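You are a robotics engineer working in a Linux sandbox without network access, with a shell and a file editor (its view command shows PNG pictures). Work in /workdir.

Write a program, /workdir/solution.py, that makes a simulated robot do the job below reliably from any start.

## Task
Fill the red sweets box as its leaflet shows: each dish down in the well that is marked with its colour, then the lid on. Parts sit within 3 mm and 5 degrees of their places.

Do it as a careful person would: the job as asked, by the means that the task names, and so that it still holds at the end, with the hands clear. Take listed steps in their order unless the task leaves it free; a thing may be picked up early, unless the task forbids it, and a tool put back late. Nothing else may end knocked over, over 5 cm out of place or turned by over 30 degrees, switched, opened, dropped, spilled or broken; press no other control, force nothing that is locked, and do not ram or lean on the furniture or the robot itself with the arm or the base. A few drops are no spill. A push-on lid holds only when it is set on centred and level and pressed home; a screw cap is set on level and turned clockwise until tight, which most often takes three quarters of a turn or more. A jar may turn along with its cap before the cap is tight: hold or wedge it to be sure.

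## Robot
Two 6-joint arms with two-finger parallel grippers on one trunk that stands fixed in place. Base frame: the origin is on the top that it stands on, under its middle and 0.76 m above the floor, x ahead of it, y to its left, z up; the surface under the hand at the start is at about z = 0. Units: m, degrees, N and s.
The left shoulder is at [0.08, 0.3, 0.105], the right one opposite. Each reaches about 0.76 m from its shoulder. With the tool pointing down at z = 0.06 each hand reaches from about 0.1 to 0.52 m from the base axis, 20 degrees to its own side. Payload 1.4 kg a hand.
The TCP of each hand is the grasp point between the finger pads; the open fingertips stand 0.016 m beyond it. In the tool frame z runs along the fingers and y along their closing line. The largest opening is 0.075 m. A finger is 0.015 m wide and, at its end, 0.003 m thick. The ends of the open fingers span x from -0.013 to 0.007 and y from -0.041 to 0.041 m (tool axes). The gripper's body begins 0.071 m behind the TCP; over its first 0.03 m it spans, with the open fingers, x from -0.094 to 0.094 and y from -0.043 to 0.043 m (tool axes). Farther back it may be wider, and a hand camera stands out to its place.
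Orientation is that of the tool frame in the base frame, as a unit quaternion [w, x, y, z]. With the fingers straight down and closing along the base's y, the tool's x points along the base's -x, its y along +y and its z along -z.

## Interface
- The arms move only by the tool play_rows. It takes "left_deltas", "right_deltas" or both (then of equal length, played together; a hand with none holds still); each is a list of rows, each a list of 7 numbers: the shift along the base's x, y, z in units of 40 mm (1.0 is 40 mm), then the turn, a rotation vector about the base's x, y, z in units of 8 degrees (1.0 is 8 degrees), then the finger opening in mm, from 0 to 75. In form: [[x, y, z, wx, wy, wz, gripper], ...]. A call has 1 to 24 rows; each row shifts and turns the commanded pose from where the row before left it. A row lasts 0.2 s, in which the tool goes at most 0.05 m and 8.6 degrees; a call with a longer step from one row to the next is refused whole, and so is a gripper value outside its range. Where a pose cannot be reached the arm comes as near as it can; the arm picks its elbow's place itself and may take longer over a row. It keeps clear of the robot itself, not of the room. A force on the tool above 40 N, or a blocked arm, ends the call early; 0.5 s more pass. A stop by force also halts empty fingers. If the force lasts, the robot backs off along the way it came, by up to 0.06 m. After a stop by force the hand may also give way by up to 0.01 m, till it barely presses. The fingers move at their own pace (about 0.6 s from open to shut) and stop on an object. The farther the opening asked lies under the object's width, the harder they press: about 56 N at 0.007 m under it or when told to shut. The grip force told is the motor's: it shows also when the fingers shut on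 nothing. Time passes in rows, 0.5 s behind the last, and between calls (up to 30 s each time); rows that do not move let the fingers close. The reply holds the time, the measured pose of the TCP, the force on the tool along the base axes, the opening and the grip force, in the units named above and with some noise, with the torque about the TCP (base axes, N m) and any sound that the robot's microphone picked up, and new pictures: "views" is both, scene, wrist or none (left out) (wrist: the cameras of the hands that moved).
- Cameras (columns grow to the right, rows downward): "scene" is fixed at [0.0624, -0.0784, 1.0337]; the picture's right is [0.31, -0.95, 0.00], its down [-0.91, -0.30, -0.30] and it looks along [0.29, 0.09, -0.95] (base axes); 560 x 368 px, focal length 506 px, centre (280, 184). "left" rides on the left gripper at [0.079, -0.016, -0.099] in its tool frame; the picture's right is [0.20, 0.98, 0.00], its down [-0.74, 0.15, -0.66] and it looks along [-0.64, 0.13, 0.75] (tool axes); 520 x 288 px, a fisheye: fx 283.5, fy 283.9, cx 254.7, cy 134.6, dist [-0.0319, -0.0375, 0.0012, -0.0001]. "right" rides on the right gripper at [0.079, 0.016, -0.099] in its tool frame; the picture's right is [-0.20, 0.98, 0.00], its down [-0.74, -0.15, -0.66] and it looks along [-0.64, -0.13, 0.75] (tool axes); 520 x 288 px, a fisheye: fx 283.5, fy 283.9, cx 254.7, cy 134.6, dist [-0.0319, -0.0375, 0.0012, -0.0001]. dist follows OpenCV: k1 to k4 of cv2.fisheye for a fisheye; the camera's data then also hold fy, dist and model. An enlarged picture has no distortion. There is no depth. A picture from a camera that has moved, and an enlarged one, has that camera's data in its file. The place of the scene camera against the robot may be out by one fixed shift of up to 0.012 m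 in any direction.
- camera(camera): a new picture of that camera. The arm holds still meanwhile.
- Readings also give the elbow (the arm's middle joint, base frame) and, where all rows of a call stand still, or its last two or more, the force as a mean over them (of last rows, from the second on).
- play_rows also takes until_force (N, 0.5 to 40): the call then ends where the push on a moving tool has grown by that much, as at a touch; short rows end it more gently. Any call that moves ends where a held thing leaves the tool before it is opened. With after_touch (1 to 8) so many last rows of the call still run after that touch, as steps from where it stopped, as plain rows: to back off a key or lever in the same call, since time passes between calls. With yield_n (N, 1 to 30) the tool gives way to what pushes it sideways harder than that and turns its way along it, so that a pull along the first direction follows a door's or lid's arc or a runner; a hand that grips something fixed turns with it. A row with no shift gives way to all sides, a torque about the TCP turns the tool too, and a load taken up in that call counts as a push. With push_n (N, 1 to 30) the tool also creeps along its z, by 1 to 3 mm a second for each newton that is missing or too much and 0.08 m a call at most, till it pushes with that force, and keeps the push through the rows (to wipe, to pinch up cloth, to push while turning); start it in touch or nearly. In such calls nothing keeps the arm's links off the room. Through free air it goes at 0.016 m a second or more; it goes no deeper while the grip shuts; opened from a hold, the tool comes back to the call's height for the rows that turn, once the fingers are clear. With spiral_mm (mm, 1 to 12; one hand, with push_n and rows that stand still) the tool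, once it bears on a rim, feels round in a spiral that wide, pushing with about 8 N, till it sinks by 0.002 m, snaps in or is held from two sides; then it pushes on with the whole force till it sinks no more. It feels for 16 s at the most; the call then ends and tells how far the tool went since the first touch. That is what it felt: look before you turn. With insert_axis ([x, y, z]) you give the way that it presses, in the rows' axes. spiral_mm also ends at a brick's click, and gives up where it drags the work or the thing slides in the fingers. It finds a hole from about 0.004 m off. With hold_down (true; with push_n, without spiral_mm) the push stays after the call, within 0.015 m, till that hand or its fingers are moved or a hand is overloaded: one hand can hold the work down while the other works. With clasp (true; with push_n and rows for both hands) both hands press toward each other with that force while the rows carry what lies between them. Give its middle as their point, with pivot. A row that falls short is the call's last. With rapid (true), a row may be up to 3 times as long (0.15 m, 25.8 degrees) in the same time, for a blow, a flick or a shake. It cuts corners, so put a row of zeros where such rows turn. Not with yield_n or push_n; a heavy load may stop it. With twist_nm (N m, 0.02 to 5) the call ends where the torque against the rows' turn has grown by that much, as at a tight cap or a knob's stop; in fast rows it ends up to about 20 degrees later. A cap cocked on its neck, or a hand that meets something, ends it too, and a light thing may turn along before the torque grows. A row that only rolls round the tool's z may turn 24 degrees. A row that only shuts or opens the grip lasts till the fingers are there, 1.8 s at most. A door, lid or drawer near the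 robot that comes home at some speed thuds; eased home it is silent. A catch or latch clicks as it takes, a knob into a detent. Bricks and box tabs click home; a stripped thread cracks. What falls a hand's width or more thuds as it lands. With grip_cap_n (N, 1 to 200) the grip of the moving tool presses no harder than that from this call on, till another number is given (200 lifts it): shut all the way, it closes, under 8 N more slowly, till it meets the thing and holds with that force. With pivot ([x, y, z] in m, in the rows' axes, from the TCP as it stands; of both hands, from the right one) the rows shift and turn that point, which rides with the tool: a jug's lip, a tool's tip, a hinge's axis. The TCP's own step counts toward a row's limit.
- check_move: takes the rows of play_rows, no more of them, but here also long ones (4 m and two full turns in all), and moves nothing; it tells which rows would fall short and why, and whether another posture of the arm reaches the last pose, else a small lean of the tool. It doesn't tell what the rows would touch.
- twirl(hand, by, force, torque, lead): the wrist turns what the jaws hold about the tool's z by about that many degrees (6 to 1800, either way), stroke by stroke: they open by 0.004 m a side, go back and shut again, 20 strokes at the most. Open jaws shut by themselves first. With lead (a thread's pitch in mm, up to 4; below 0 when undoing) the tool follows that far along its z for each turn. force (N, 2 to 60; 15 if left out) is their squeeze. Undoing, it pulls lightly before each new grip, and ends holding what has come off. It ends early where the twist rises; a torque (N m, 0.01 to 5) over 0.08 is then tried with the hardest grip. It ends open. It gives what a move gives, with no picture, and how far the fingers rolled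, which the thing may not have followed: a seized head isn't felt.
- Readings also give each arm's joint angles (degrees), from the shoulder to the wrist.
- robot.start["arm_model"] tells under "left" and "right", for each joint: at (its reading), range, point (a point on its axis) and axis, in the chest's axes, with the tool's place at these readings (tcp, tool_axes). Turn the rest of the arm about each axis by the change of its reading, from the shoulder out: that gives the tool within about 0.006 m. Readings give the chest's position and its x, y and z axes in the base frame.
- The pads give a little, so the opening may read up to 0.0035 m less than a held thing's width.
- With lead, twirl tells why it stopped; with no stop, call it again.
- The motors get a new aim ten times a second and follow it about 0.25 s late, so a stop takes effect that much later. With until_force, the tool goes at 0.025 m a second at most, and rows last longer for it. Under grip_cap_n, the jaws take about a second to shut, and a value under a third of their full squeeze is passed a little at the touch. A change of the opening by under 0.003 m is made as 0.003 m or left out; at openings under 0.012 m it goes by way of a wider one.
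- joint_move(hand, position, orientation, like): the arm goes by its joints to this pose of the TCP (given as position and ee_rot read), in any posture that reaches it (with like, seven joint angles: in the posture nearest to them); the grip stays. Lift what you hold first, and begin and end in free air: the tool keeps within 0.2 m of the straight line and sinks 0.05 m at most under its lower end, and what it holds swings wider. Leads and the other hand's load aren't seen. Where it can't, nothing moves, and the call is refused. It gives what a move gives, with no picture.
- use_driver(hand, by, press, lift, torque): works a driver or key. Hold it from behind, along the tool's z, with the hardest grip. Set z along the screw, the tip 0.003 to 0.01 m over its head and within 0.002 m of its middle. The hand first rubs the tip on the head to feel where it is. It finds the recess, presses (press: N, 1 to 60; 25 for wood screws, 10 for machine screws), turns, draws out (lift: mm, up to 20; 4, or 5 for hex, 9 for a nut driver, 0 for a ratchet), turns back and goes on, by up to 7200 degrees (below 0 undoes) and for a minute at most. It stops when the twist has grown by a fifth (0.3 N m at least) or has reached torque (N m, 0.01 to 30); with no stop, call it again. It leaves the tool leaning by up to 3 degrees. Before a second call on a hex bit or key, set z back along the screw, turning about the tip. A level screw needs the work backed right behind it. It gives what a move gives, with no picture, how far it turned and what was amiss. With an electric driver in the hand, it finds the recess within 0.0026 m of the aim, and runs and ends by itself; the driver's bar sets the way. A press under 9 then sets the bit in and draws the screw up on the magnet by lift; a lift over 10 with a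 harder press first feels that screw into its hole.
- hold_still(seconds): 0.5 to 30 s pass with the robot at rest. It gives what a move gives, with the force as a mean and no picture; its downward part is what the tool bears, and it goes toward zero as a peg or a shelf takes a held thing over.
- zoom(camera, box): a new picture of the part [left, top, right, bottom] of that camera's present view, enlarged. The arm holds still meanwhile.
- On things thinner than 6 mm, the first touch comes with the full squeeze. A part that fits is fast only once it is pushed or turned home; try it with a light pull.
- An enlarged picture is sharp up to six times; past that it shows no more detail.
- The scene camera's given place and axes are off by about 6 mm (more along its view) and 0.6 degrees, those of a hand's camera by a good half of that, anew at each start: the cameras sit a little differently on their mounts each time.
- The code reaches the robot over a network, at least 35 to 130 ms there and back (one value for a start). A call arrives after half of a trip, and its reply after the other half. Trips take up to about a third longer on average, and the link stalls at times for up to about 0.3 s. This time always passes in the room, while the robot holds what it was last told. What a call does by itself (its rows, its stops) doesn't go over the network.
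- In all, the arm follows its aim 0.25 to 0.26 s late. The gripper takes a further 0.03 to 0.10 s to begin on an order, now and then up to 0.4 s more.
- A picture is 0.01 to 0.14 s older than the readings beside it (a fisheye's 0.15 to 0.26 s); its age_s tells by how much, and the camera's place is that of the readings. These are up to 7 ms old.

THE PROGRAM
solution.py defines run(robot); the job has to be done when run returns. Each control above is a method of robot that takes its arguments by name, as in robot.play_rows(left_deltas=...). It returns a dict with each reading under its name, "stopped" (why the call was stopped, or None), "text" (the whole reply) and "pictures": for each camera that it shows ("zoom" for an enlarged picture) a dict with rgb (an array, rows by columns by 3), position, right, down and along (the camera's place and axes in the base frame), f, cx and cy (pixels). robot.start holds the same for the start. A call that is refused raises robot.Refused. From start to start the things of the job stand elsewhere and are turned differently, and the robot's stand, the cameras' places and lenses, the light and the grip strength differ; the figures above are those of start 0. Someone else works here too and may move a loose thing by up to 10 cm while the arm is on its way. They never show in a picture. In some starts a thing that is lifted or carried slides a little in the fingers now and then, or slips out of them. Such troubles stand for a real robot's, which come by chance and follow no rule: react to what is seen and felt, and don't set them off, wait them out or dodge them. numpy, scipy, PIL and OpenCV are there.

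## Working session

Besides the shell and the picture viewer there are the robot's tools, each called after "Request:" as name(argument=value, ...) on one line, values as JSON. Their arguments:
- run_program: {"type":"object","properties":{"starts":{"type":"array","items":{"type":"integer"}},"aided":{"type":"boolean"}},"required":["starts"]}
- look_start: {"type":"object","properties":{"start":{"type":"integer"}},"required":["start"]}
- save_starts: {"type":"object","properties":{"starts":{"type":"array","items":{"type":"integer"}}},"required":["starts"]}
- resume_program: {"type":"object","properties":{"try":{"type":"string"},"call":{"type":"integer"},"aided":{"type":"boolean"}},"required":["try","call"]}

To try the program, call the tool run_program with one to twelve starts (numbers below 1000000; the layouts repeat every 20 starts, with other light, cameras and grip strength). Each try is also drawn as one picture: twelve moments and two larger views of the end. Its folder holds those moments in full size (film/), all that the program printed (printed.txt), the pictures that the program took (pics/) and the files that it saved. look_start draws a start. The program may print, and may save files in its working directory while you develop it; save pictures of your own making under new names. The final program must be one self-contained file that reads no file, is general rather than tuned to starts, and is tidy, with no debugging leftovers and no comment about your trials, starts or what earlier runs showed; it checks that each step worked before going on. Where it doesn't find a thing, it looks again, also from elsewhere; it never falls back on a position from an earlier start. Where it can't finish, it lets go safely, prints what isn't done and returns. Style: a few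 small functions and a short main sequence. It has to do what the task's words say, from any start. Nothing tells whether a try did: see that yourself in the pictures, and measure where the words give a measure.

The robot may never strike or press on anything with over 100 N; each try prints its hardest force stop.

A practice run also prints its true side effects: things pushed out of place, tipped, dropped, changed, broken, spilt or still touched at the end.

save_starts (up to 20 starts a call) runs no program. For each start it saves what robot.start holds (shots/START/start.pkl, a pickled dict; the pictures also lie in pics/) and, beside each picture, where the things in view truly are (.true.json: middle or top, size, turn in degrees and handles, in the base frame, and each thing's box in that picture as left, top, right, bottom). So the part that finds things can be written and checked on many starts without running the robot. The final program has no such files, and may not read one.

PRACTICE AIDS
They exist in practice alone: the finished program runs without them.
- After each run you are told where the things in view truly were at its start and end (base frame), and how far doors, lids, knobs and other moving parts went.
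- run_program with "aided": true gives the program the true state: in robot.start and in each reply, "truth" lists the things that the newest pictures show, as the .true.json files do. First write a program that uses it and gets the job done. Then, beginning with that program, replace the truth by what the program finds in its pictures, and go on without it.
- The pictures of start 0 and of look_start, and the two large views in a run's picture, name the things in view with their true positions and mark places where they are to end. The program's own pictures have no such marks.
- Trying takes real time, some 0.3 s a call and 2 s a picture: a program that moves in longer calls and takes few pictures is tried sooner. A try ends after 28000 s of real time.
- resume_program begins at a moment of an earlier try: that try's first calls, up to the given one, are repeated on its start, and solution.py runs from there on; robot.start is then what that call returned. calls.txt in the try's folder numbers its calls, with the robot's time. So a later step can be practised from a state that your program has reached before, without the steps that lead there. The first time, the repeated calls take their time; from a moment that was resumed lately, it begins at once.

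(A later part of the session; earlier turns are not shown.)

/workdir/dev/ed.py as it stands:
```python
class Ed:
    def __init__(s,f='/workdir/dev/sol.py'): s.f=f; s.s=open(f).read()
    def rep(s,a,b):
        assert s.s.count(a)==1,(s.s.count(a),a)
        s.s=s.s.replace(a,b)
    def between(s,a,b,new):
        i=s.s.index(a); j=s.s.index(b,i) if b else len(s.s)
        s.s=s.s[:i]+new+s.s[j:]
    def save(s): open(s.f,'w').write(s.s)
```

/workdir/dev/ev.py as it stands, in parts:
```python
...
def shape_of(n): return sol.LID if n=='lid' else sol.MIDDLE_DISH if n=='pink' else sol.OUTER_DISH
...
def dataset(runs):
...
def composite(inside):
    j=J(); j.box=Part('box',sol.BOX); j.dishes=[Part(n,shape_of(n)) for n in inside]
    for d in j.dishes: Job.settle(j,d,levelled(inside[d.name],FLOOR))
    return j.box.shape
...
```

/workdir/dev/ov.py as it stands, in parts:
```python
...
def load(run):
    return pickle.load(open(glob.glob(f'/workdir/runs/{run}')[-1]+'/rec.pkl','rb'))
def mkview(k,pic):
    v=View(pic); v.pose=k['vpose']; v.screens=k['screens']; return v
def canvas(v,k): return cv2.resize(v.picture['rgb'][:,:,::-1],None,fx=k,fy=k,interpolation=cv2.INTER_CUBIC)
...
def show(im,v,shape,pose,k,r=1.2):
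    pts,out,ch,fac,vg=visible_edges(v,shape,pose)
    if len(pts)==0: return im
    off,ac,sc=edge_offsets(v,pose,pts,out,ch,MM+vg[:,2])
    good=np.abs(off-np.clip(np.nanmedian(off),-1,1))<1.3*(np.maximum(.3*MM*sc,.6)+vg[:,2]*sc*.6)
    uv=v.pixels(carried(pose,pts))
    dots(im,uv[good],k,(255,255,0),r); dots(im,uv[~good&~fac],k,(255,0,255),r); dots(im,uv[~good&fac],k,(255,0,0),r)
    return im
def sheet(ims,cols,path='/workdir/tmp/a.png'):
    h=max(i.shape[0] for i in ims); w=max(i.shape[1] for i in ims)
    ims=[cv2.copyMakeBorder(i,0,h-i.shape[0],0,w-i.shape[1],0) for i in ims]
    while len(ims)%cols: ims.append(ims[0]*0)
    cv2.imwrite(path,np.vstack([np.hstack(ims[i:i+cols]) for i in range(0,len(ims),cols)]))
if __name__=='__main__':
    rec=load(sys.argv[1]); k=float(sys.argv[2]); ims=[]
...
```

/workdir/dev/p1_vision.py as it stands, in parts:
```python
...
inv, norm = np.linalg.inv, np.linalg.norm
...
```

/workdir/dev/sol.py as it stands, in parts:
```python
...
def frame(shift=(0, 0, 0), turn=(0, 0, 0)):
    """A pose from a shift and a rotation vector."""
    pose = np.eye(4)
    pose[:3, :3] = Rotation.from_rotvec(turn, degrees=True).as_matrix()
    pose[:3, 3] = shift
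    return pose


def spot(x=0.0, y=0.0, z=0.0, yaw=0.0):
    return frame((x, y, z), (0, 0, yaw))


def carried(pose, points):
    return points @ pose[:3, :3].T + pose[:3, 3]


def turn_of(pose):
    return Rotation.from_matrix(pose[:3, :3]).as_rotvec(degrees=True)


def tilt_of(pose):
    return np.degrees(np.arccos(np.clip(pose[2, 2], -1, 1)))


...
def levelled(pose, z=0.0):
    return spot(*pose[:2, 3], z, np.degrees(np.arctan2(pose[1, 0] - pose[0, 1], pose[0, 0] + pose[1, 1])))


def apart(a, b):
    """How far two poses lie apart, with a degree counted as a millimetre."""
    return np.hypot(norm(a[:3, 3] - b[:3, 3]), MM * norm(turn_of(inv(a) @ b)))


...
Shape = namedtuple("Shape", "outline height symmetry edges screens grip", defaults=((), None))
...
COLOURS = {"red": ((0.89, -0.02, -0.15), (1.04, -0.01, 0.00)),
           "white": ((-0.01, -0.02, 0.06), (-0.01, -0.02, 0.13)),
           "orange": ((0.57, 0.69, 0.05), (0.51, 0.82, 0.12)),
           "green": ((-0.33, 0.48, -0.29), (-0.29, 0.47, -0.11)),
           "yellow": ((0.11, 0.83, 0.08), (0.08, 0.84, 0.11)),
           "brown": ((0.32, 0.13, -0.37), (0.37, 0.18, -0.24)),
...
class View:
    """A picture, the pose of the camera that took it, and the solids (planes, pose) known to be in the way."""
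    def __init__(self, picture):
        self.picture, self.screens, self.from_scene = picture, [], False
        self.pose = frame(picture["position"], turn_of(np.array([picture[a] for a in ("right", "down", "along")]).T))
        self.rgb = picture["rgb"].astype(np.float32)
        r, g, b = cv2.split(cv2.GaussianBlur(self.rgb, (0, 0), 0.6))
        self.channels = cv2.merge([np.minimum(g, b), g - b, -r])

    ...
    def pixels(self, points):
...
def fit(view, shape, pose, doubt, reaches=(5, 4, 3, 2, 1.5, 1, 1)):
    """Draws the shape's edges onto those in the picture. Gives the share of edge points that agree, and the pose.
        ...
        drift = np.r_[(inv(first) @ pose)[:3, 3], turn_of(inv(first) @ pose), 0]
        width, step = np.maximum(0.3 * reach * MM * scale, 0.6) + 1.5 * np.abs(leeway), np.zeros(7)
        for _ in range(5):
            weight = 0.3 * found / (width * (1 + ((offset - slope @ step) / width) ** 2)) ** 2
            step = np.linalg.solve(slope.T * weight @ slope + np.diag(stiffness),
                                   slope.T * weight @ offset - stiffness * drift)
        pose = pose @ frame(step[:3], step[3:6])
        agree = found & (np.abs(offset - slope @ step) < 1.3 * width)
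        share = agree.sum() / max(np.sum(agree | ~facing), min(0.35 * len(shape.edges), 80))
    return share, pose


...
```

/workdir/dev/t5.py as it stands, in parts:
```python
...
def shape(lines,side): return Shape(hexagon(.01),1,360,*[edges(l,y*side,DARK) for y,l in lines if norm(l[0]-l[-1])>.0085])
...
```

View /workdir/tmp/a.png

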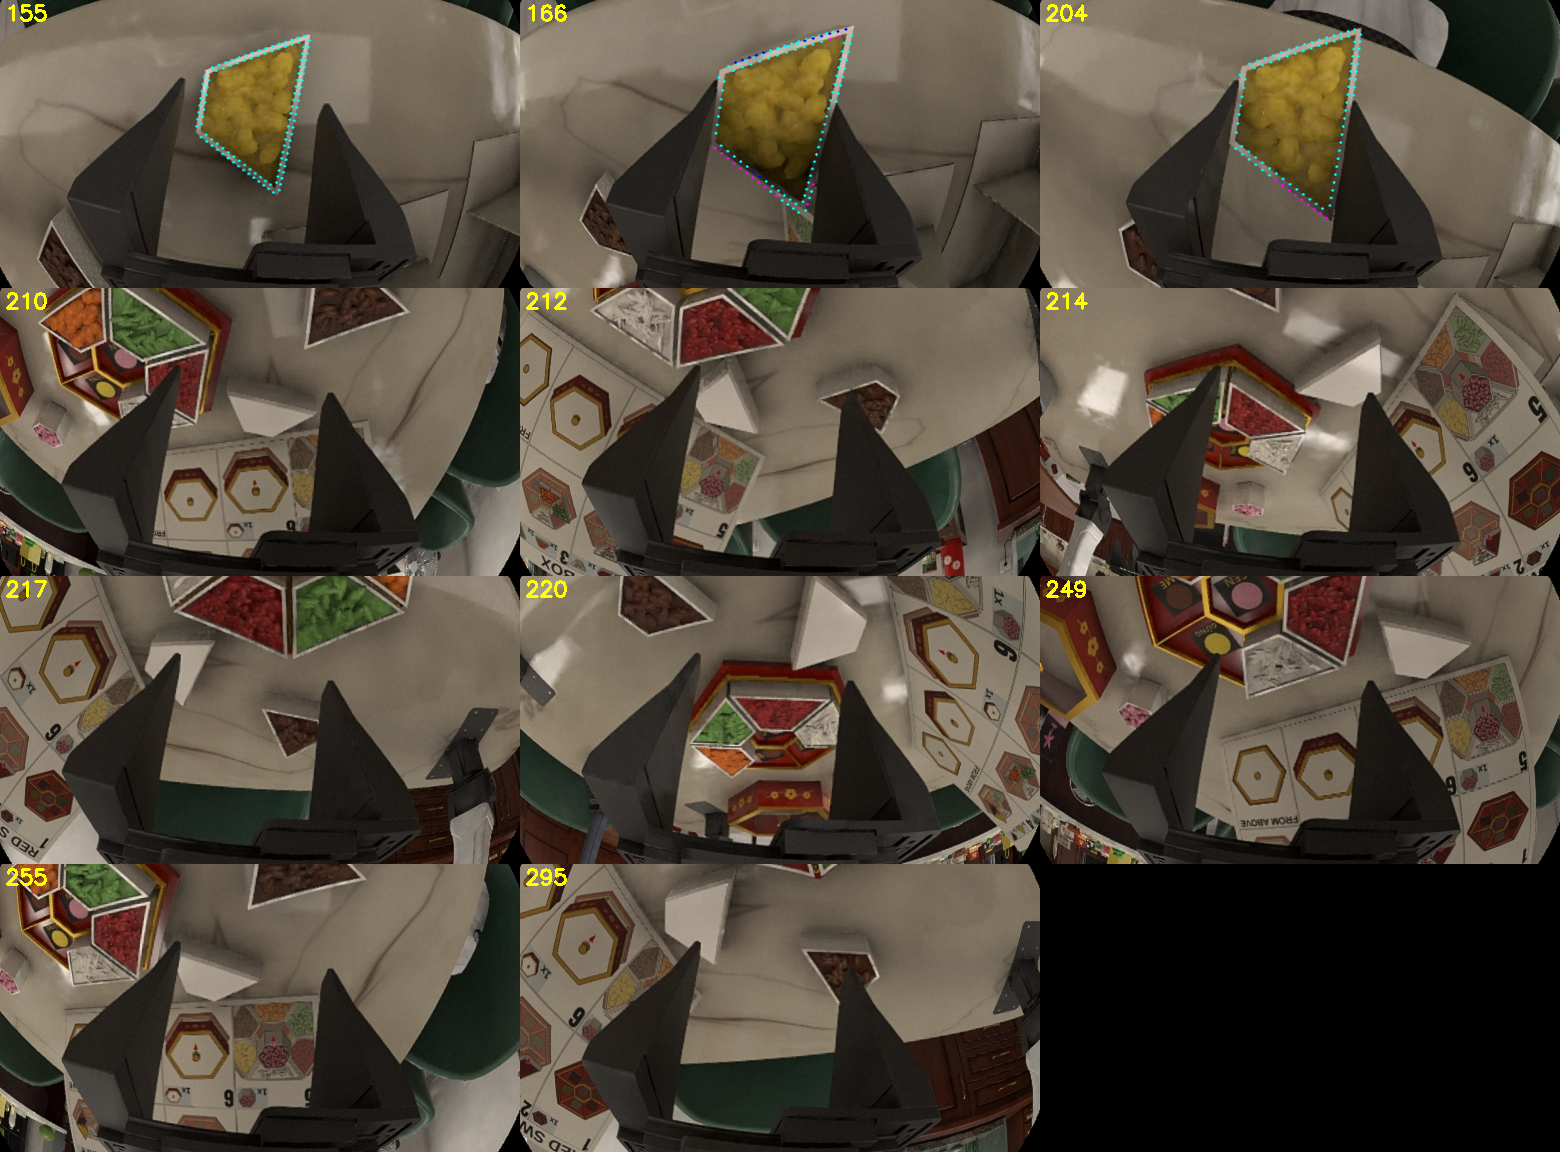

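View /workdir/runs/023_start118/film.png

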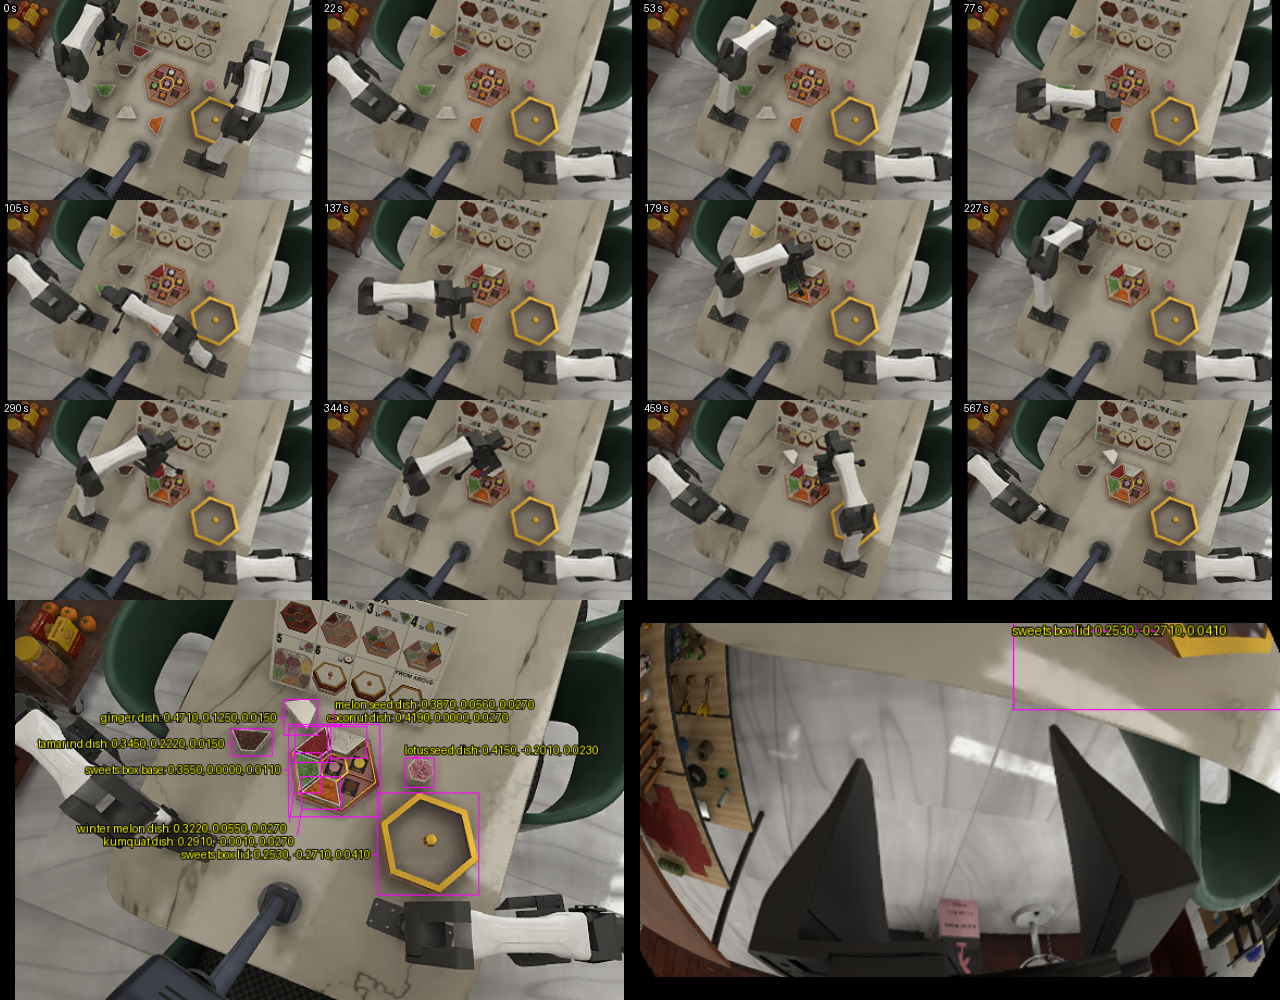

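```bash
cd /workdir; for r in runs/01[345]_* runs/02[0123]_*; do grep -H "left the tool" $r/log.txt | sed -E 's/runs.([^/]*).log.txt: *\[([0-9]*) [0-9]*s\] (left|right) ([0-9]*) rows d (\[[^]]*\]) .*-> (\[[^]]*\]).*stopped in row ([0-9]*).*/\1 \2 rows \4 at \7 d \5 pos \6/' ; done; ls -d runs/01[345]_* runs/02[0123]_* | wc -l; cat dev/drops.py
```

```text
013_start11 49 rows 3 at 3 d [ 0.   0.  68.5] pos [175.3 109.3 102.5]
014_start17 230 rows 3 at 3 d [ 0.   0.  72.7] pos [503.4 332.1 106.6]
014_start17 372 rows 3 at 3 d [ 0.   0.  70.5] pos [ 465.  -167.   118.3]
015_start101 132 rows 3 at 3 d [ 0.   0.  73.3] pos [260.6 319.6 103.8]
015_start107 149 rows 3 at 3 d [ 0.   0.  65.5] pos [168.6 377.8 107.6]
015_start110 44 rows 3 at 3 d [ 0.   0.  73.3] pos [438.1 235.1 101.9]
020_start16 85 rows 3 at 3 d [ 0.   0.  67.2] pos [134.4  53.6 104.8]
021_start112 209 rows 3 at 3 d [ 0.   0.  72.7] pos [342.3 336.4 104.9]
021_start116 113 rows 3 at 3 d [ 0.   0.  70.6] pos [469.7 204.2 103.9]
021_start118 146 rows 18 at 11 d [ 107.9 -227.3    1.4] pos [274.  151.1 104.3]
021_start124 53 rows 17 at 8 d [251.5 -95.4   0.1] pos [267.3  66.7 101.5]
021_start124 242 rows 3 at 3 d [ 0.   0.  70.6] pos [447.5 365.3 103.5]
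022_start143 32 rows 3 at 3 d [ 0.   0.  66.4] pos [449.5 195.1 102.3]
022_start144 32 rows 3 at 3 d [-0.  -0.  72.4] pos [454.3 204.3 104.1]
022_start156 165 rows 24 at 1 d [ -70.9 -196.6    1.8] pos [367.4 221.  106.5]
022_start156 254 rows 3 at 3 d [ 0.  -0.  72.2] pos [263.5 324.9 104.8]
023_start107 148 rows 24 at 23 d [ 135.2 -263.    -0.1] pos [292.6 138.2 107.4]
023_start111 89 rows 3 at 3 d [-0.  -0.  72.3] pos [345.2 198.6 105.1]
023_start111 228 rows 3 at 3 d [-0.  -0.  70.5] pos [ 466.9 -164.1  119.1]
023_start118 186 rows 3 at 3 d [ 0.   0.  67.4] pos [422.9 352.3 103.5]
023_start118 205 rows 24 at 15 d [ -36.  -401.6    3.2] pos [401.6 118.4 108.4]
023_start144 157 rows 3 at 3 d [-0. -0. 66.] pos [172.2 300.4 104.1]
023_start156 191 rows 3 at 3 d [-0.   0.  69.8] pos [369.  220.3 103.5]
023_start156 235 rows 3 at 3 d [-0.   0.  72.2] pos [261.8 326.6 105. ]
62


# ======================= dev: injected drops =======================
_carry0 = carry
def carry(job, hand, part, place):
    rng = _S.setdefault('rng', np.random.default_rng(int(job.robot.start['pictures']['scene']['rgb'].sum()) + SEED))
    done = _S.setdefault('dropped', set())
    if part.name not in done and rng.random() < CHANCE:
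        done.add(part.name)
        goal = spot(z=job.clear(part) - place[2, 3]) @ place @ inv(hand.load)
        route = hand.route(goal, goal[2, 3])
        k = max(2, int(round(len(route) * rng.uniform(LOW, 1.0))))
        hand.move(route[:k])
        rest = route[k:] or [goal]
        job.robot.play_rows(**{f"{hand.name}_deltas": [[0.0] * 6 + [75.0]] * 3}, views="none")
        r = job.robot.play_rows(**{f"{hand.name}_deltas": [[0.0] * 6 + [0.0]] * 3}, views="none")
        t = job.robot.camera(camera="scene")
        _L('INJECTED DROP', part.name, k, len(route), _P(hand.pose @ hand.load), {a: b for a, b in _S['truth'].get(_NAMES[part.name]).items() if a in ('centre', 'yaw', 'tilt')})
        hand.move(rest)
    done.add(part.name)
    return _carry0(job, hand, part, place)
```

```bash
cd /workdir; show(){ n=$(grep -n "SETBACK" runs/$1/log.txt | grep "$2" | head -1 | cut -d: -f1); echo "=== $1"; sed -n "$((n-$3)),$((n+$4))p" runs/$1/log.txt | sed 's/^ *//' | cut -c1-215; }; show 023_start140 "not seen in its seat" 12 12;  show 023_start156 "not seen in its seat" 12 10; show 023_start120 "does not reach" 12 1; show 023_start144 "get round" 8 1
```

```text
=== 023_start140
[81 120s] sight box True (355.5,-21.7,2.0 yaw -1.0 tilt 0.2,-1.0) shares 0.91 REL (-0.6,1.4,12.4 yaw 0.0 tilt -0.3,0.5) [0.423, -0.008, 0.039] t1 ([0.359, -0.008, 0.011], -1.0, 0)
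[82 121s] left 1 rows d [ 0.3 -1.5  2.6] [ 0.3 -0.5  0. ] -> [420.1 -18.2  69.2] F [-2.6, 3.0, -1.2] gap 0.0552  
[83 121s] sight box True (354.3,-23.6,2.8 yaw -1.3 tilt -0.0,-1.0) shares 0.92 REL (2.6,1.3,16.4 yaw 0.2 tilt -0.2,-0.4) [0.426, -0.009, 0.044] t1 ([0.359, -0.008, 0.011], -1.0, 0)
[84 122s] left 1 rows d [-2.3 -1.4 -1.4] [ 0.3  0.4 -0.2] -> [418.1 -19.5  68.1] F [-0.5, 1.2, -1.5] gap 0.0552  
[85 122s] sight box True (353.8,-23.3,2.5 yaw -1.4 tilt -0.0,-0.9) shares 0.93 REL (1.0,-0.2,15.6 yaw -0.1 tilt 0.1,-0.3) [0.424, -0.01, 0.043] t1 ([0.359, -0.008, 0.011], -1.0, 0)
[86 123s] left 1 rows d [  0.    0.  -17.7] [ 0. -0. -0.] -> [417.4 -18.5  52.2] F [2.7, -2.0, 6.5] gap 0.0552 {'until_force': 10} 
[87 123s] sight box True (353.9,-22.3,2.0 yaw -1.3 tilt 0.2,-0.7) shares 0.92 REL (-0.1,-0.1,0.5 yaw -0.1 tilt -0.3,-0.6) [0.423, -0.009, 0.028] t1 ([0.359, -0.008, 0.011], -1.0, 0)
[88 125s] left 3 rows d [0. 0. 0.] [0. 0. 0.] -> [417.  -18.3  50.7] F [-0.5, 0.0, -0.2] gap 0.0653  
[89 126s] left 2 rows d [ 0.  0. 50.] [0. 0. 0.] -> [418.8 -21.2  99.2] F [-2.1, 2.8, -0.6] gap 0.0653  
[89 126s] > check_seat 
[90 126s] sight white True (418.9,-19.3,19.6 yaw -1.9 tilt -1.9,0.2) shares 0.98  ([0.423, -0.009, 0.027], -1.0, 0)
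[90 126s] sight box True (354.7,-25.7,5.1 yaw -1.7 tilt -0.5,-0.7) shares 0.99 REL (-0.2,8.1,1.8 yaw -0.2 tilt -1.3,0.9) [0.423, -0.009, 0.027] t0 ([0.359, -0.008, 0.011], -1.0, 0)
[90 126s] ! SETBACK check_seat it is not seen in its seat
[90 126s] ! SETBACK bring it is not seen in its seat
[90 126s] > bring white
[91 131s] left 24 rows d [-159.9  342.2   46. ] [ -0.   10.9 114.6] -> [258.4 322.7 147.8] F [-1.5, -0.3, 0.1] gap 0.0653  
[92 134s] left 11 rows d [-138.9  129.     0. ] [-0.6  1.6 46. ] -> [117.5 452.4 146.3] F [0.6, 1.7, 1.1] gap 0.0653  
[93 134s] < plan right direct=True grasp yaw 90 lean -10 goal (64.3,0.0,12.0 yaw 0.0 tilt 0.0,0.0)
[94 140s] right 24 rows d [240.6 323.4 -11.8] [ -1.   -6.9 127.1] -> [ 360.1 -126.5  130.7] F [-0.9, -1.1, -0.3] gap 0.0701  
[95 141s] right 6 rows d [57.3 77.  -6.9] [ 1.1 -1.8 30.3] -> [418.6 -49.5 125.2] F [-0.9, -0.2, 0.0] gap 0.0701  
[96 141s] sight white True (421.9,-6.2,13.8 yaw -2.2 tilt -0.2,0.2) shares 0.81 1.00 0.67 0.76 0.71  ([0.423, -0.009, 0.027], -1.0, 0)
[96 141s] is_it white True rim 1.00 1.00 [-0.02, -0.03, 0.07]
[96 141s] > pick_up 
[96 141s] > steer 
[97 141s] sight white True (422.1,-5.7,13.4 yaw -2.1 tilt 0.1,0.1) shares 1.00  ([0.423, -0.009, 0.027], -1.0, 0)
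=== 023_start156
[143 231s] sight box True (355.2,10.6,1.6 yaw 2.9 tilt 0.4,-2.0) shares 0.92 REL (-0.5,0.5,15.9 yaw 0.5 tilt -0.1,0.5) [0.417, -0.002, 0.049] t1 ([0.355, 0.0, 0.011], 0.0, 0)
[144 232s] right 1 rows d [ 0.2 -0.5 -1. ] [ 0.2 -0.5 -0.5] -> [416.2   7.7  74.7] F [3.0, 2.4, 0.4] gap 0.0553  
[145 232s] sight box True (355.5,9.5,2.1 yaw 2.9 tilt 0.4,-2.0) shares 0.92 REL (0.3,1.8,14.7 yaw 0.3 tilt 0.0,-0.0) [0.418, -0.002, 0.048] t1 ([0.355, 0.0, 0.011], 0.0, 0)
[146 233s] right 1 rows d [-0.2 -1.8  0.3] [-0.   0.  -0.3] -> [415.3   6.   74.1] F [2.2, 1.3, -0.2] gap 0.0553  
[147 233s] sight box True (355.3,8.5,2.1 yaw 3.0 tilt 0.3,-1.8) shares 0.90 REL (-0.6,0.9,14.3 yaw 0.0 tilt 0.1,-0.1) [0.416, -0.003, 0.048] t1 ([0.355, 0.0, 0.011], 0.0, 0)
[148 234s] right 1 rows d [  0.    0.  -16.3] [ 0. -0.  0.] -> [415.3   5.1  62.8] F [2.4, 2.2, 7.0] gap 0.0553 {'until_force': 10} 
[149 234s] sight box True (355.2,7.9,1.0 yaw 2.8 tilt 0.3,-1.7) shares 0.87 REL (-0.8,0.8,4.3 yaw 0.2 tilt 0.3,-0.4) [0.416, -0.003, 0.038] t1 ([0.355, 0.0, 0.011], 0.0, 0)
[150 236s] right 3 rows d [0. 0. 0.] [0. 0. 0.] -> [415.6   5.2  61.4] F [0.6, 0.4, 0.0] gap 0.0653  
[151 236s] right 2 rows d [ 0.  0. 50.] [0. 0. 0.] -> [417.6   5.1 110.9] F [-2.5, -2.8, -1.6] gap 0.0653  
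[151 236s] > check_seat 
[152 236s] sight white True (416.9,8.0,24.8 yaw 3.2 tilt 1.0,-1.3) shares 0.94  ([0.419, 0.0, 0.027], 0.0, 0)
[152 236s] sight box True (356.4,7.6,1.5 yaw 3.0 tilt -0.0,-1.7) shares 0.99 REL (-3.2,-2.8,9.6 yaw 0.2 tilt 1.0,0.4) [0.419, 0.0, 0.027] t0 ([0.355, 0.0, 0.011], 0.0, 0)
[152 236s] ! SETBACK check_seat it is not seen in its seat
[152 236s] ! SETBACK bring it is not seen in its seat
[152 236s] > bring white
[153 242s] right 24 rows d [-159.5 -332.4   34.9] [   0.     7.  -116.9] -> [ 257.5 -326.9  144.8] F [-1.0, -0.2, 0.5] gap 0.0653  
[154 245s] right 10 rows d [-138.1 -122.7    0. ] [  2.    2.4 -46.8] -> [ 118.3 -450.5  144.9] F [0.3, -0.7, 0.7] gap 0.0653  
[155 245s] < plan left direct=True grasp yaw -90 lean -10 goal (64.3,0.0,12.0 yaw 0.0 tilt 0.0,0.0)
[156 250s] left 24 rows d [ 235.4 -331.7  -16.6] [   1.3   -7.  -126.4] -> [356.8 117.6 128.3] F [-1.6, -0.1, -0.7] gap 0.0704  
[157 252s] left 6 rows d [ 56.  -79.   -2.2] [ -1.6  -1.8 -30.1] -> [411.9  37.8 125.8] F [0.7, -0.4, 0.8] gap 0.0704  
[158 252s] sight white True (415.3,3.5,19.1 yaw 1.0 tilt 3.6,-1.0) shares 0.92  ([0.419, 0.0, 0.027], 0.0, 0)
[158 252s] is_it white True rim 0.62 0.87 [-0.01, -0.03, 0.02]
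[158 252s] > pick_up 
=== 023_start120
[265 303s] left 3 rows d [0. 0. 0.] [0. 0. 0.] -> [405.8 323.1  30.4] F [-1.1, 0.0, 0.4] gap 0.0555  
[266 304s] left 3 rows d [ 0.   0.  76.8] [ 0. -0. -0.] -> [408.7 323.9 107.6] F [-0.2, -0.1, -1.9] gap 0.0555  
[267 304s] sight yellow True (410.8,320.8,71.4 yaw 8.9 tilt -3.8,-3.9) shares 0.84 0.82 0.82 0.82 0.82  ([0.412, 0.325, 0.091], 8.0, 0)
[267 304s] < watch_load reset (410.8,320.8,71.4 yaw 8.9 tilt -3.8,-3.9)
[267 304s] > lower_into_box 
[268 310s] left 23 rows d [ -22.5 -398.9   -1.1] [  6.1  -0.3 -69.5] -> [390.8 -84.6 104.5] F [-2.6, 4.1, -3.3] gap 0.0555  
[269 310s] sight yellow True (390.8,-86.9,67.5 yaw -60.8 tilt 0.5,-4.6) shares 0.84 0.85 0.85 0.66 0.66  ([0.403, -0.073, 0.083], -61.0, 5)
[269 310s] sight box True (345.1,-20.7,2.3 yaw -1.0 tilt -0.2,1.0) shares 0.56 0.91 0.91 0.91 0.91 REL (15.1,6.7,54.1 yaw 0.1 tilt 1.3,-4.6) [0.403, -0.073, 0.083] t5 ([0.359, -0.008, 0.011], -1.0, 0)
[270 311s] left 1 rows d [-11.3   8.1   4.1] [ 3.4  3.4 -0.4] -> [388.3 -83.4 103.6] F [-0.5, -2.2, -1.0] gap 0.0555   left hand out of reach, approached as far as the arm can: row 1 (row 1: joint 4 at its end (1 is
[270 311s] > steer 
[271 311s] sight yellow True (388.5,-85.3,66.4 yaw -61.7 tilt 1.0,-4.6) shares 0.86  ([0.402, -0.07, 0.082], -61.0, 5)
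[271 311s] sight box True (343.6,-20.9,2.9 yaw -1.0 tilt -0.1,1.1) shares 0.90 REL (13.0,6.6,52.6 yaw -0.4 tilt 1.5,-4.3) [0.402, -0.07, 0.082] t5 ([0.359, -0.008, 0.011], -1.0, 0)
[271 311s] ! SETBACK steer the hand does not reach that far
[271 311s] ! SETBACK lower_into_box the hand does not reach that far
=== 023_start144
[117 137s] sight green True (173.3,300.0,5.2 yaw -3.1 tilt -0.0,-0.0) shares 0.69 1.00 1.00 1.00 0.65  ([0.17, 0.305, 0.015], -3.0, 0)
[117 137s] is_it green True rim 1.00 1.00 [-0.35, 0.51, -0.27]
[117 137s] > pick_up 
[117 137s] > steer 
[118 137s] sight green True (174.8,300.4,5.5 yaw -2.8 tilt -0.1,0.2) shares 1.00  ([0.17, 0.305, 0.015], -3.0, 0)
[119 139s] left 2 rows d [  0.8 -13.  -34.9] [-0.4  0.2  0.1] -> [174.6 302.2  75.1] F [1.6, 2.6, 0.9] gap 0.0702 {'until_force': 15}  left hand out of reach, approached as far as the arm can: row 2 (row 2: the arm 
[120 139s] sight green True (174.4,299.9,5.2 yaw -3.2 tilt -0.3,0.2) shares 1.00  ([0.17, 0.305, 0.015], -3.0, 0)
[121 140s] left 2 rows d [ -0.1  -1.6 -35. ] [ 0.1  0.1 -0.8] -> [174.4 302.3  74.8] F [2.3, 2.5, 3.4] gap 0.0702 {'until_force': 12}  left hand out of reach, approached as far as the arm can: row 1 (row 1: the arm 
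[121 140s] ! SETBACK pick_up the fingers do not get round it
[121 140s] ! SETBACK bring the fingers do not get round it
```

```bash
cd /workdir; cat > dev/crop.py <<'EOF'
from ov import *
def crop(v,shape,pose,k=3,size=(170,150),poses=()):
    im=canvas(v,k); raw=im.copy()
    show(im,v,shape,pose,k,1.3)
    c=(v.pixels(carried(pose,np.array([[0,0,shape.height*.8]])))[0]*k).astype(int)
    w,h=size[0]*k,size[1]*k
    x=int(np.clip(c[0]-w//2,0,im.shape[1]-w)); y=int(np.clip(c[1]-h//2,0,im.shape[0]-h))
    return im[y:y+h,x:x+w]
if __name__=='__main__':
    ims=[]
    for s in sys.argv[1:]:
        run,n=s.split(':')
        for name,a,pic in load(run):
            if name=='sight' and a['n']==int(n) and a['shape'] and a['name']!='box':
                im=crop(mkview(a,pic),Shape(*a['shape']),a['pose'],3,(176,190)).copy(); cv2.putText(im,s,(5,20),0,.6,(0,255,255),2); ims.append(im); break
    sheet(ims,3)
EOF
cd dev; grep -E "sight white|reset" ../runs/023_start156/log.txt | cut -c1-170 | sed -n 1,30p | sed 's/^ *//'; python3 crop.py 023_start140:90 023_start156:152 023_start156:158 023_start120:267 023_start118:166 022_start143:82
```

```text
[100 186s] < watch_load reset (470.3,201.3,67.8 yaw -0.8 tilt 1.0,0.0)
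[124 214s] sight white True (160.9,49.4,2.6 yaw 14.3 tilt 1.4,-1.0) shares 0.76 0.98 0.79 0.80 0.68  ([0.171, 0.031, 0.015], 10.0, 0)
[127 215s] sight white True (159.8,52.6,5.1 yaw 14.5 tilt 1.6,-1.4) shares 0.99  ([0.171, 0.031, 0.015], 10.0, 0)
[128 215s] sight white True (161.2,50.6,5.2 yaw 14.1 tilt 1.5,-1.2) shares 0.99  ([0.171, 0.031, 0.015], 10.0, 0)
[130 218s] sight white True (161.5,52.0,4.6 yaw 14.0 tilt 1.5,-1.2) shares 0.99  ([0.171, 0.031, 0.015], 10.0, 0)
[134 222s] sight white True (164.8,53.0,61.0 yaw 13.6 tilt -0.1,-0.8) shares 0.82 0.82 0.82 0.85 0.85  ([0.172, 0.032, 0.076], 10.0, 0)
[134 222s] < watch_load reset (164.8,53.0,61.0 yaw 13.6 tilt -0.1,-0.8)
[136 226s] sight white True (417.9,-4.6,70.6 yaw 0.2 tilt -0.1,-0.7) shares 0.79 0.78 0.77 0.79 0.73  ([0.417, -0.019, 0.09], -3.0, 1)
[138 227s] sight white True (416.0,11.2,73.1 yaw 3.0 tilt 0.4,-1.5) shares 0.79 0.79 0.69 0.79 0.73  ([0.415, -0.004, 0.091], 0.0, 1)
[140 229s] sight white True (416.4,12.9,49.5 yaw 3.8 tilt -0.1,-1.2) shares 0.83 0.81 0.83 0.71 0.81  ([0.416, -0.004, 0.067], 1.0, 1)
[141 229s] sight white True (416.3,12.9,49.5 yaw 3.8 tilt -0.1,-1.2) shares 0.82 0.81 0.82 0.70 0.81  ([0.416, -0.004, 0.067], 1.0, 1)
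[152 236s] sight white True (416.9,8.0,24.8 yaw 3.2 tilt 1.0,-1.3) shares 0.94  ([0.419, 0.0, 0.027], 0.0, 0)
[158 252s] sight white True (415.3,3.5,19.1 yaw 1.0 tilt 3.6,-1.0) shares 0.92  ([0.419, 0.0, 0.027], 0.0, 0)
[159 252s] sight white True (417.1,-2.1,12.9 yaw -0.1 tilt 0.4,-0.3) shares 1.00  ([0.419, 0.0, 0.027], 0.0, 0)
[161 255s] sight white True (416.7,-3.5,13.0 yaw -0.2 tilt 0.2,-0.3) shares 0.97  ([0.419, 0.0, 0.027], 0.0, 0)
[165 260s] sight white True (417.1,-5.0,70.4 yaw -0.8 tilt -0.6,-0.3) shares 0.92  ([0.419, -0.001, 0.085], -1.0, 0)
[165 260s] < watch_load reset (417.1,-5.0,70.4 yaw -0.8 tilt -0.6,-0.3)
[167 261s] sight white True (419.0,10.2,68.2 yaw 2.6 tilt 0.1,-1.0) shares 0.92  ([0.419, 0.013, 0.083], 3.0, 1)
[169 262s] sight white True (420.6,-1.7,73.1 yaw 1.0 tilt -0.0,-1.4) shares 0.93  ([0.422, 0.002, 0.088], 1.0, 2)
[171 263s] sight white True (416.8,-1.8,46.4 yaw 0.1 tilt 0.6,-0.3) shares 0.93  ([0.418, 0.002, 0.06], 0.0, 1)
[172 263s] sight white True (416.8,-1.8,46.4 yaw 0.1 tilt 0.6,-0.3) shares 0.93  ([0.419, 0.002, 0.06], 0.0, 1)
[181 270s] sight white True (416.9,-2.8,13.4 yaw 0.8 tilt 0.4,-0.5) shares 0.99  ([0.419, 0.0, 0.027], 1.0, 0)
[207 304s] < watch_load reset (384.1,219.1,69.3 yaw 17.1 tilt 0.9,-0.3)
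[253 356s] < watch_load reset (256.5,326.7,69.0 yaw 4.2 tilt 1.4,-0.2)
[258 366s] < watch_load reset (318.9,51.1,66.4 yaw 119.7 tilt -0.7,0.0)
[281 388s] < watch_load reset (522.4,345.8,64.6 yaw -12.3 tilt 0.5,0.1)
[309 418s] < watch_load reset (177.0,251.2,68.9 yaw 17.0 tilt 0.9,0.3)
[330 453s] < watch_load reset (132.7,78.3,70.7 yaw 3.8 tilt 2.1,0.5)
[332 458s] < watch_load reset (317.7,-59.7,62.6 yaw -119.7 tilt -0.4,0.5)
[356 478s] < watch_load reset (471.8,-158.3,70.0 yaw 14.2 tilt -0.4,-1.2)
```

View /workdir/tmp/a.png

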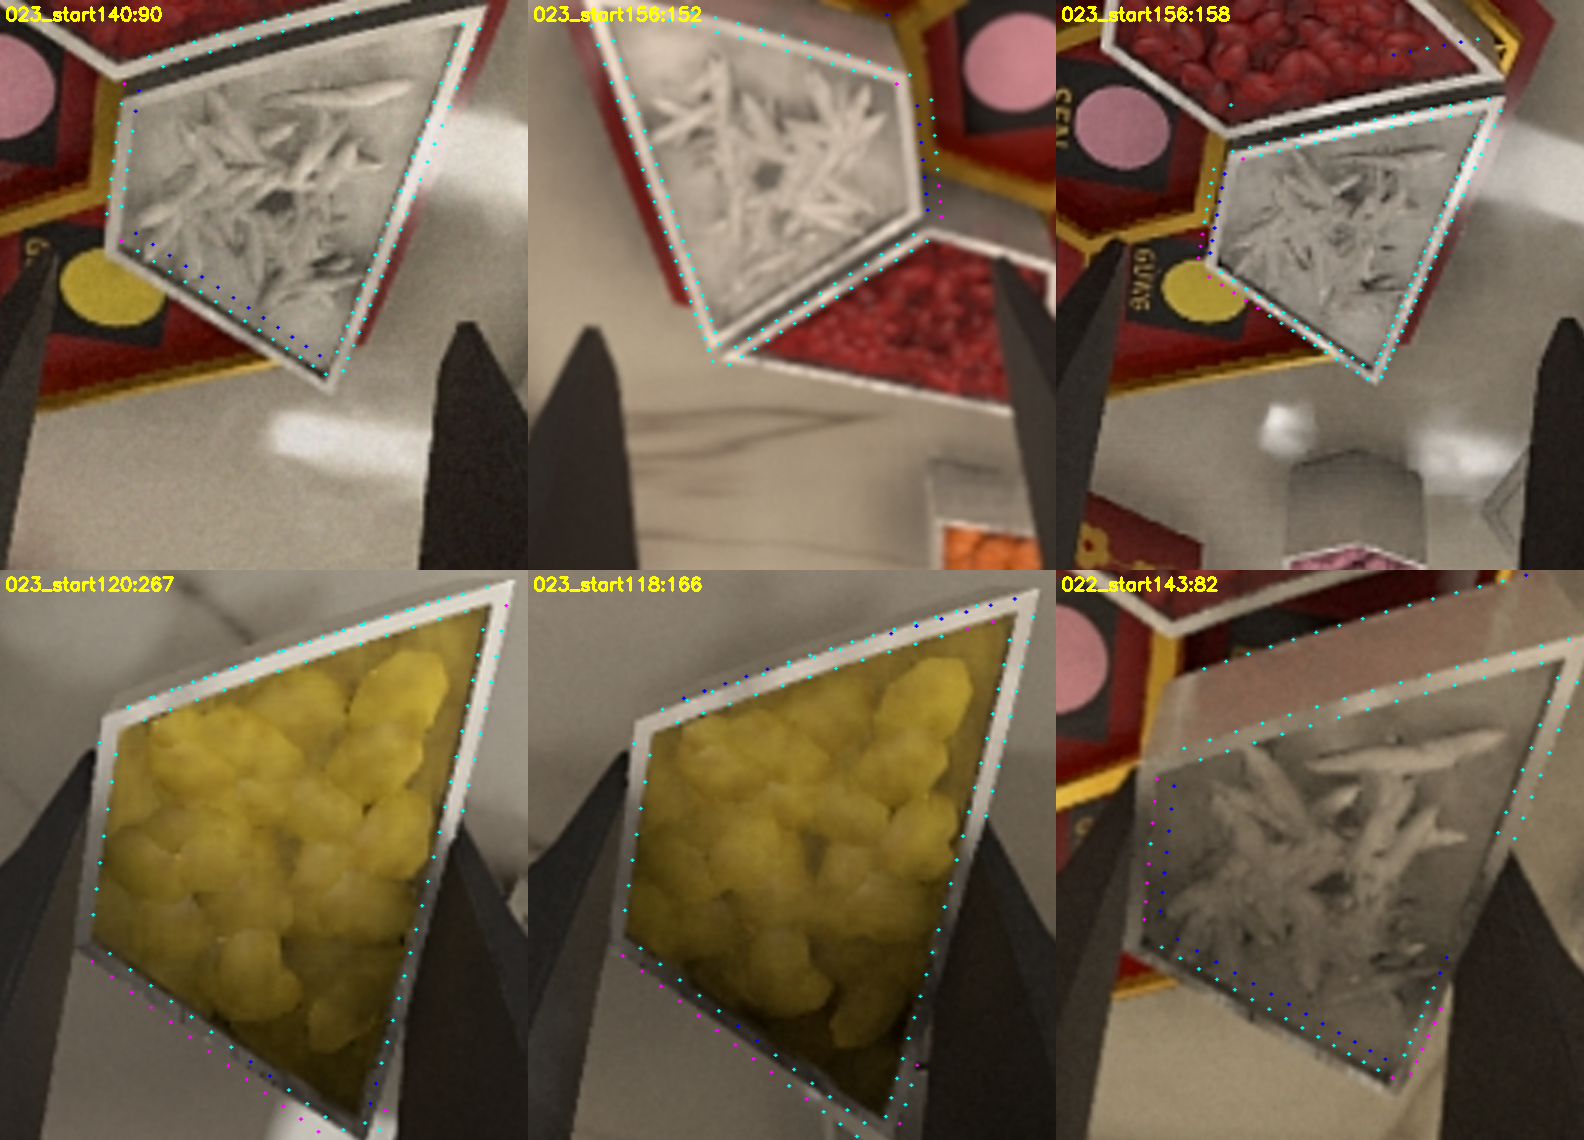

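```bash
cd /workdir/dev; cp sol.py sol_v6.py; cat > mkset.py <<'EOF'
from ev import *
import os
out=[]
runs=[os.path.basename(r) for p in ('013','014','020','023') for r in sorted(glob.glob(f'/workdir/runs/{p}_*'))]
for run in runs:
    try: D=dataset([run])
    except Exception as e: print(run,e); continue
    last=None
    for d in D:
        rel=inv(d['T']['box'])@d['T'][d['part']]
        if norm(rel[:2,3])>.11: continue
        key=(d['part'],d['held'],int(rel[2,3]/.02))
        if key==last: continue
        last=key
        v=View(d['pic']); v.pose=d['vpose']; S=shape_of(d['part']); B=composite(d['inside'])
        # the box's frame in the program may be turned by multiples of 60 against the truth
        k=min(range(6),key=lambda k:apart(levelled(d['box']@spot(yaw=60*k)@rel),levelled(d['dish']))if S.symmetry==360 else abs(turn_of(levelled(inv(d['box']@spot(yaw=60*k))@d['T']['box']))[2]))
        box=d['box']@spot(yaw=60*k); true=box@rel
        if S.symmetry==60: true=min((true@spot(yaw=60*j) for j in range(6)),key=lambda p:apart(p,d['dish']))
        out.append(dict(run=run,n=d['n'],part=d['part'],pic={**d['pic']},vpose=d['vpose'],screens=list(d['fingers'])+[(pl,box) for pl in B.screens],true=true,used=d['dish'],tilt=d['tilt'],held=d['held']))
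pickle.dump(out,open('/workdir/tmp/set.pkl','wb')); print(len(out))
import collections
for p in list(COLOURS)+['lid']:
  for h in (True,False):
    e=np.array([norm((d['used']-d['true'])[:3,3])*1e3 for d in out if d['part']==p and d['held']==h])
    print(p,h,len(e),'median %.1f'%np.median(e),'>3:',(e>3).sum(),'>5:',(e>5).sum(),'max %.1f'%e.max())
EOF
python3 mkset.py
```

```text
660
red True 57 median 0.9 >3: 0 >5: 0 max 1.6
red False 28 median 0.7 >3: 0 >5: 0 max 1.3
white True 69 median 1.4 >3: 12 >5: 7 max 9.1
white False 28 median 1.8 >3: 3 >5: 2 max 10.4
orange True 59 median 1.1 >3: 4 >5: 1 max 10.5
orange False 25 median 0.9 >3: 0 >5: 0 max 1.5
green True 61 median 1.3 >3: 0 >5: 0 max 2.7
green False 25 median 1.3 >3: 0 >5: 0 max 2.5
yellow True 54 median 1.4 >3: 2 >5: 1 max 5.6
yellow False 24 median 1.3 >3: 0 >5: 0 max 2.9
brown True 59 median 1.4 >3: 2 >5: 1 max 5.1
brown False 22 median 1.0 >3: 0 >5: 0 max 1.8
pink True 51 median 1.4 >3: 5 >5: 2 max 9.1
pink False 22 median 0.8 >3: 0 >5: 0 max 2.3
lid True 76 median 2.5 >3: 17 >5: 1 max 12.7
numpy/_core/fromnumeric.py:3860: RuntimeWarning: Mean of empty slice.
  return _methods._mean(a, axis=axis, dtype=dtype,
numpy/_core/_methods.py:144: RuntimeWarning: invalid value encountered in scalar divide
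  ret = ret.dtype.type(ret / rcount)
Traceback (most recent call last):
  File "/workdir/dev/mkset.py", line 26, in <module>
    print(p,h,len(e),'median %.1f'%np.median(e),'>3:',(e>3).sum(),'>5:',(e>5).sum(),'max %.1f'%e.max())
                                                                                               ~~~~~^^
ValueError: zero-size array to reduction operation maximum which has no identity
```

```bash
cd /workdir/dev; cat > evfit.py <<'EOF'
"""usage: evfit.py file.py ... : how well the fit of each file finds the labelled dishes"""
import sys,pickle,importlib.util,numpy as np,cv2,collections
from multiprocessing import Pool
cv2.setNumThreads(1)
D=[d for d in pickle.load(open('/workdir/tmp/set.pkl','rb')) if d['part']!='lid']
D=[d for i,d in enumerate(D) if d['part'] in('white',) or (d['part'] in('pink','yellow') and i%2==0) or i%4==0 or np.linalg.norm((d['used']-d['true'])[:3,3])>.003]
def mod(f):
    s=importlib.util.spec_from_file_location('m',f); m=importlib.util.module_from_spec(s); s.loader.exec_module(m); return m
def work(a):
    f,idx=a; m=mod(f); R=[]
    for i in idx:
        d=D[i]; rng=np.random.default_rng(i)
        v=m.View(d['pic']); v.pose=d['vpose']; v.screens=d['screens']; S=m.MIDDLE_DISH if d['part']=='pink' else m.OUTER_DISH
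        G=[d['true'],d['used']]+[d['true']@m.frame(rng.normal(size=3)*(.002,.002,.005),rng.normal(size=3)*2) for _ in range(8)]
        fs=[m.fit(v,S,g,(.005,.005,.005,3,3,3)) for g in G]
        top=lambda p:m.carried(p,np.array([0,0,.015]))
        R.append([(s,np.linalg.norm(top(p)-top(d['true']))*1e3,abs(m.tilt_of(m.inv(d['true'])@p)-d['tilt'])) for s,p in fs])
    return R
if __name__=='__main__':
  for f in sys.argv[1:]:
    n=len(D)
    with Pool(2) as p: R=np.array(sum(p.map(work,[(f,range(n//2)),(f,range(n//2,n))]),[]))
    np.save('/workdir/tmp/evfit.npy',R)
    print(f)
    for name,sel in (('white held',lambda d:d['part']=='white' and d['held']),('white free',lambda d:d['part']=='white' and not d['held']),('pink',lambda d:d['part']=='pink'),('other held',lambda d:d['part'] not in('white','pink') and d['held']),('other free',lambda d:d['part'] not in('white','pink') and not d['held'])):
        r=R[[sel(d) for d in D]]; bad=(r[...,1]>3.2)|(r[...,2]>3.5); best=r[...,0].argmax(1); ar=np.arange(len(r))
        gap=np.where(~bad,r[...,0],0).max(1)-np.where(bad,r[...,0],0).max(1)
        print(f'  {name:11s} n {len(r):3d} bad: from truth {bad[:,0].sum():2d} from afar {100*bad[:,2:].mean():4.1f}% best {bad[ar,best].sum():2d} | good share p2 {np.percentile(r[...,0][~bad],2):.2f} p50 {np.median(r[...,0][~bad]):.2f} bad share p50 {np.median(r[...,0][bad]) if bad.any() else 0:.2f} p95 {np.percentile(r[...,0][bad],95) if bad.any() else 0:.2f} | gap p10 {np.percentile(gap,10):.2f} | err {np.median(r[...,1][~bad]):.2f} tilt {np.mean(r[...,2][~bad]):.2f}')
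EOF
mkdir -p var; python3 - <<'EOF'
from ed import *
def variant(name,*reps):
    e=Ed('/workdir/dev/sol_v6.py')
    for a,b in reps: e.rep(a,b)
    e.f=f'/workdir/dev/var/{name}.py'; e.save()
inner=("np.sum(agree | ~facing), min(","np.sum(agree | ~facing | (vague[:, 2] > 0)), min(")
variant('v1',inner)
log=("cv2.merge([np.minimum(g, b), g - b, -r])","cv2.merge([100 * np.log(np.minimum(g, b) + 20), g - b, -r])")
variant('v2',inner,log)
sat=("cv2.merge([np.minimum(g, b), g - b, -r])","cv2.merge([100 * np.log((np.minimum(g, b) + 20) ** 2 / (np.maximum(r, g) + 20)), g - b, -r])")
variant('v3',inner,sat)
EOF
time OMP_NUM_THREADS=1 python3 evfit.py sol_v6.py var/v1.py var/v2.py var/v3.py
```

```text
sol_v6.py
  white held  n  69 bad: from truth  3 from afar 45.7% best 20 | good share p2 0.77 p50 0.87 bad share p50 0.74 p95 0.89 | gap p10 -0.04 | err 1.28 tilt 0.48
  white free  n  28 bad: from truth  0 from afar 32.6% best  0 | good share p2 0.98 p50 1.00 bad share p50 0.85 p95 0.97 | gap p10 0.01 | err 1.74 tilt 0.47
  pink        n  35 bad: from truth  1 from afar 38.6% best  5 | good share p2 0.69 p50 0.91 bad share p50 0.67 p95 0.94 | gap p10 -0.06 | err 1.34 tilt 0.49
  other held  n  85 bad: from truth  3 from afar 28.1% best  5 | good share p2 0.81 p50 0.90 bad share p50 0.75 p95 0.91 | gap p10 0.03 | err 1.26 tilt 0.61
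  other free  n  43 bad: from truth  0 from afar 20.1% best  0 | good share p2 0.93 p50 1.00 bad share p50 0.82 p95 0.94 | gap p10 0.06 | err 1.10 tilt 0.79
var/v1.py
  white held  n  69 bad: from truth  3 from afar 45.7% best  3 | good share p2 0.69 p50 0.84 bad share p50 0.61 p95 0.76 | gap p10 0.05 | err 1.28 tilt 0.48
  white free  n  28 bad: from truth  0 from afar 32.6% best  0 | good share p2 0.98 p50 1.00 bad share p50 0.75 p95 0.90 | gap p10 0.08 | err 1.74 tilt 0.47
  pink        n  35 bad: from truth  1 from afar 38.6% best  3 | good share p2 0.67 p50 0.87 bad share p50 0.60 p95 0.87 | gap p10 0.02 | err 1.34 tilt 0.49
  other held  n  85 bad: from truth  3 from afar 28.1% best  3 | good share p2 0.80 p50 0.90 bad share p50 0.67 p95 0.91 | gap p10 0.08 | err 1.26 tilt 0.61
  other free  n  43 bad: from truth  0 from afar 20.1% best  0 | good share p2 0.93 p50 1.00 bad share p50 0.72 p95 0.89 | gap p10 0.11 | err 1.10 tilt 0.79
var/v2.py
  white held  n  69 bad: from truth  4 from afar 47.5% best  3 | good share p2 0.70 p50 0.83 bad share p50 0.61 p95 0.77 | gap p10 0.04 | err 1.27 tilt 0.50
  white free  n  28 bad: from truth  3 from afar 46.0% best  4 | good share p2 0.96 p50 1.00 bad share p50 0.76 p95 1.00 | gap p10 -0.00 | err 1.95 tilt 0.54
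  pink        n  35 bad: from truth  1 from afar 41.1% best  3 | good share p2 0.60 p50 0.86 bad share p50 0.59 p95 0.84 | gap p10 0.02 | err 1.40 tilt 0.53
  other held  n  85 bad: from truth  4 from afar 31.6% best  4 | good share p2 0.77 p50 0.90 bad share p50 0.66 p95 0.90 | gap p10 0.03 | err 1.29 tilt 0.60
  other free  n  43 bad: from truth  2 from afar 27.6% best  2 | good share p2 0.91 p50 0.99 bad share p50 0.73 p95 1.00 | gap p10 0.00 | err 1.21 tilt 0.97
var/v3.py
  white held  n  69 bad: from truth  4 from afar 46.7% best  4 | good share p2 0.73 p50 0.86 bad share p50 0.62 p95 0.79 | gap p10 0.03 | err 1.28 tilt 0.51
  white free  n  28 bad: from truth  3 from afar 47.8% best  3 | good share p2 0.90 p50 0.99 bad share p50 0.77 p95 1.00 | gap p10 -0.29 | err 1.89 tilt 0.55
  pink        n  35 bad: from truth  2 from afar 39.3% best  5 | good share p2 0.69 p50 0.88 bad share p50 0.59 p95 0.84 | gap p10 -0.02 | err 1.36 tilt 0.51
  other held  n  85 bad: from truth  4 from afar 30.7% best  4 | good share p2 0.74 p50 0.90 bad share p50 0.67 p95 0.91 | gap p10 0.03 | err 1.30 tilt 0.61
  other free  n  43 bad: from truth  2 from afar 25.6% best  2 | good share p2 0.76 p50 0.99 bad share p50 0.73 p95 0.99 | gap p10 0.03 | err 1.21 tilt 0.99
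real	1m41.557s
user	3m15.549s
sys	0m1.280s
```

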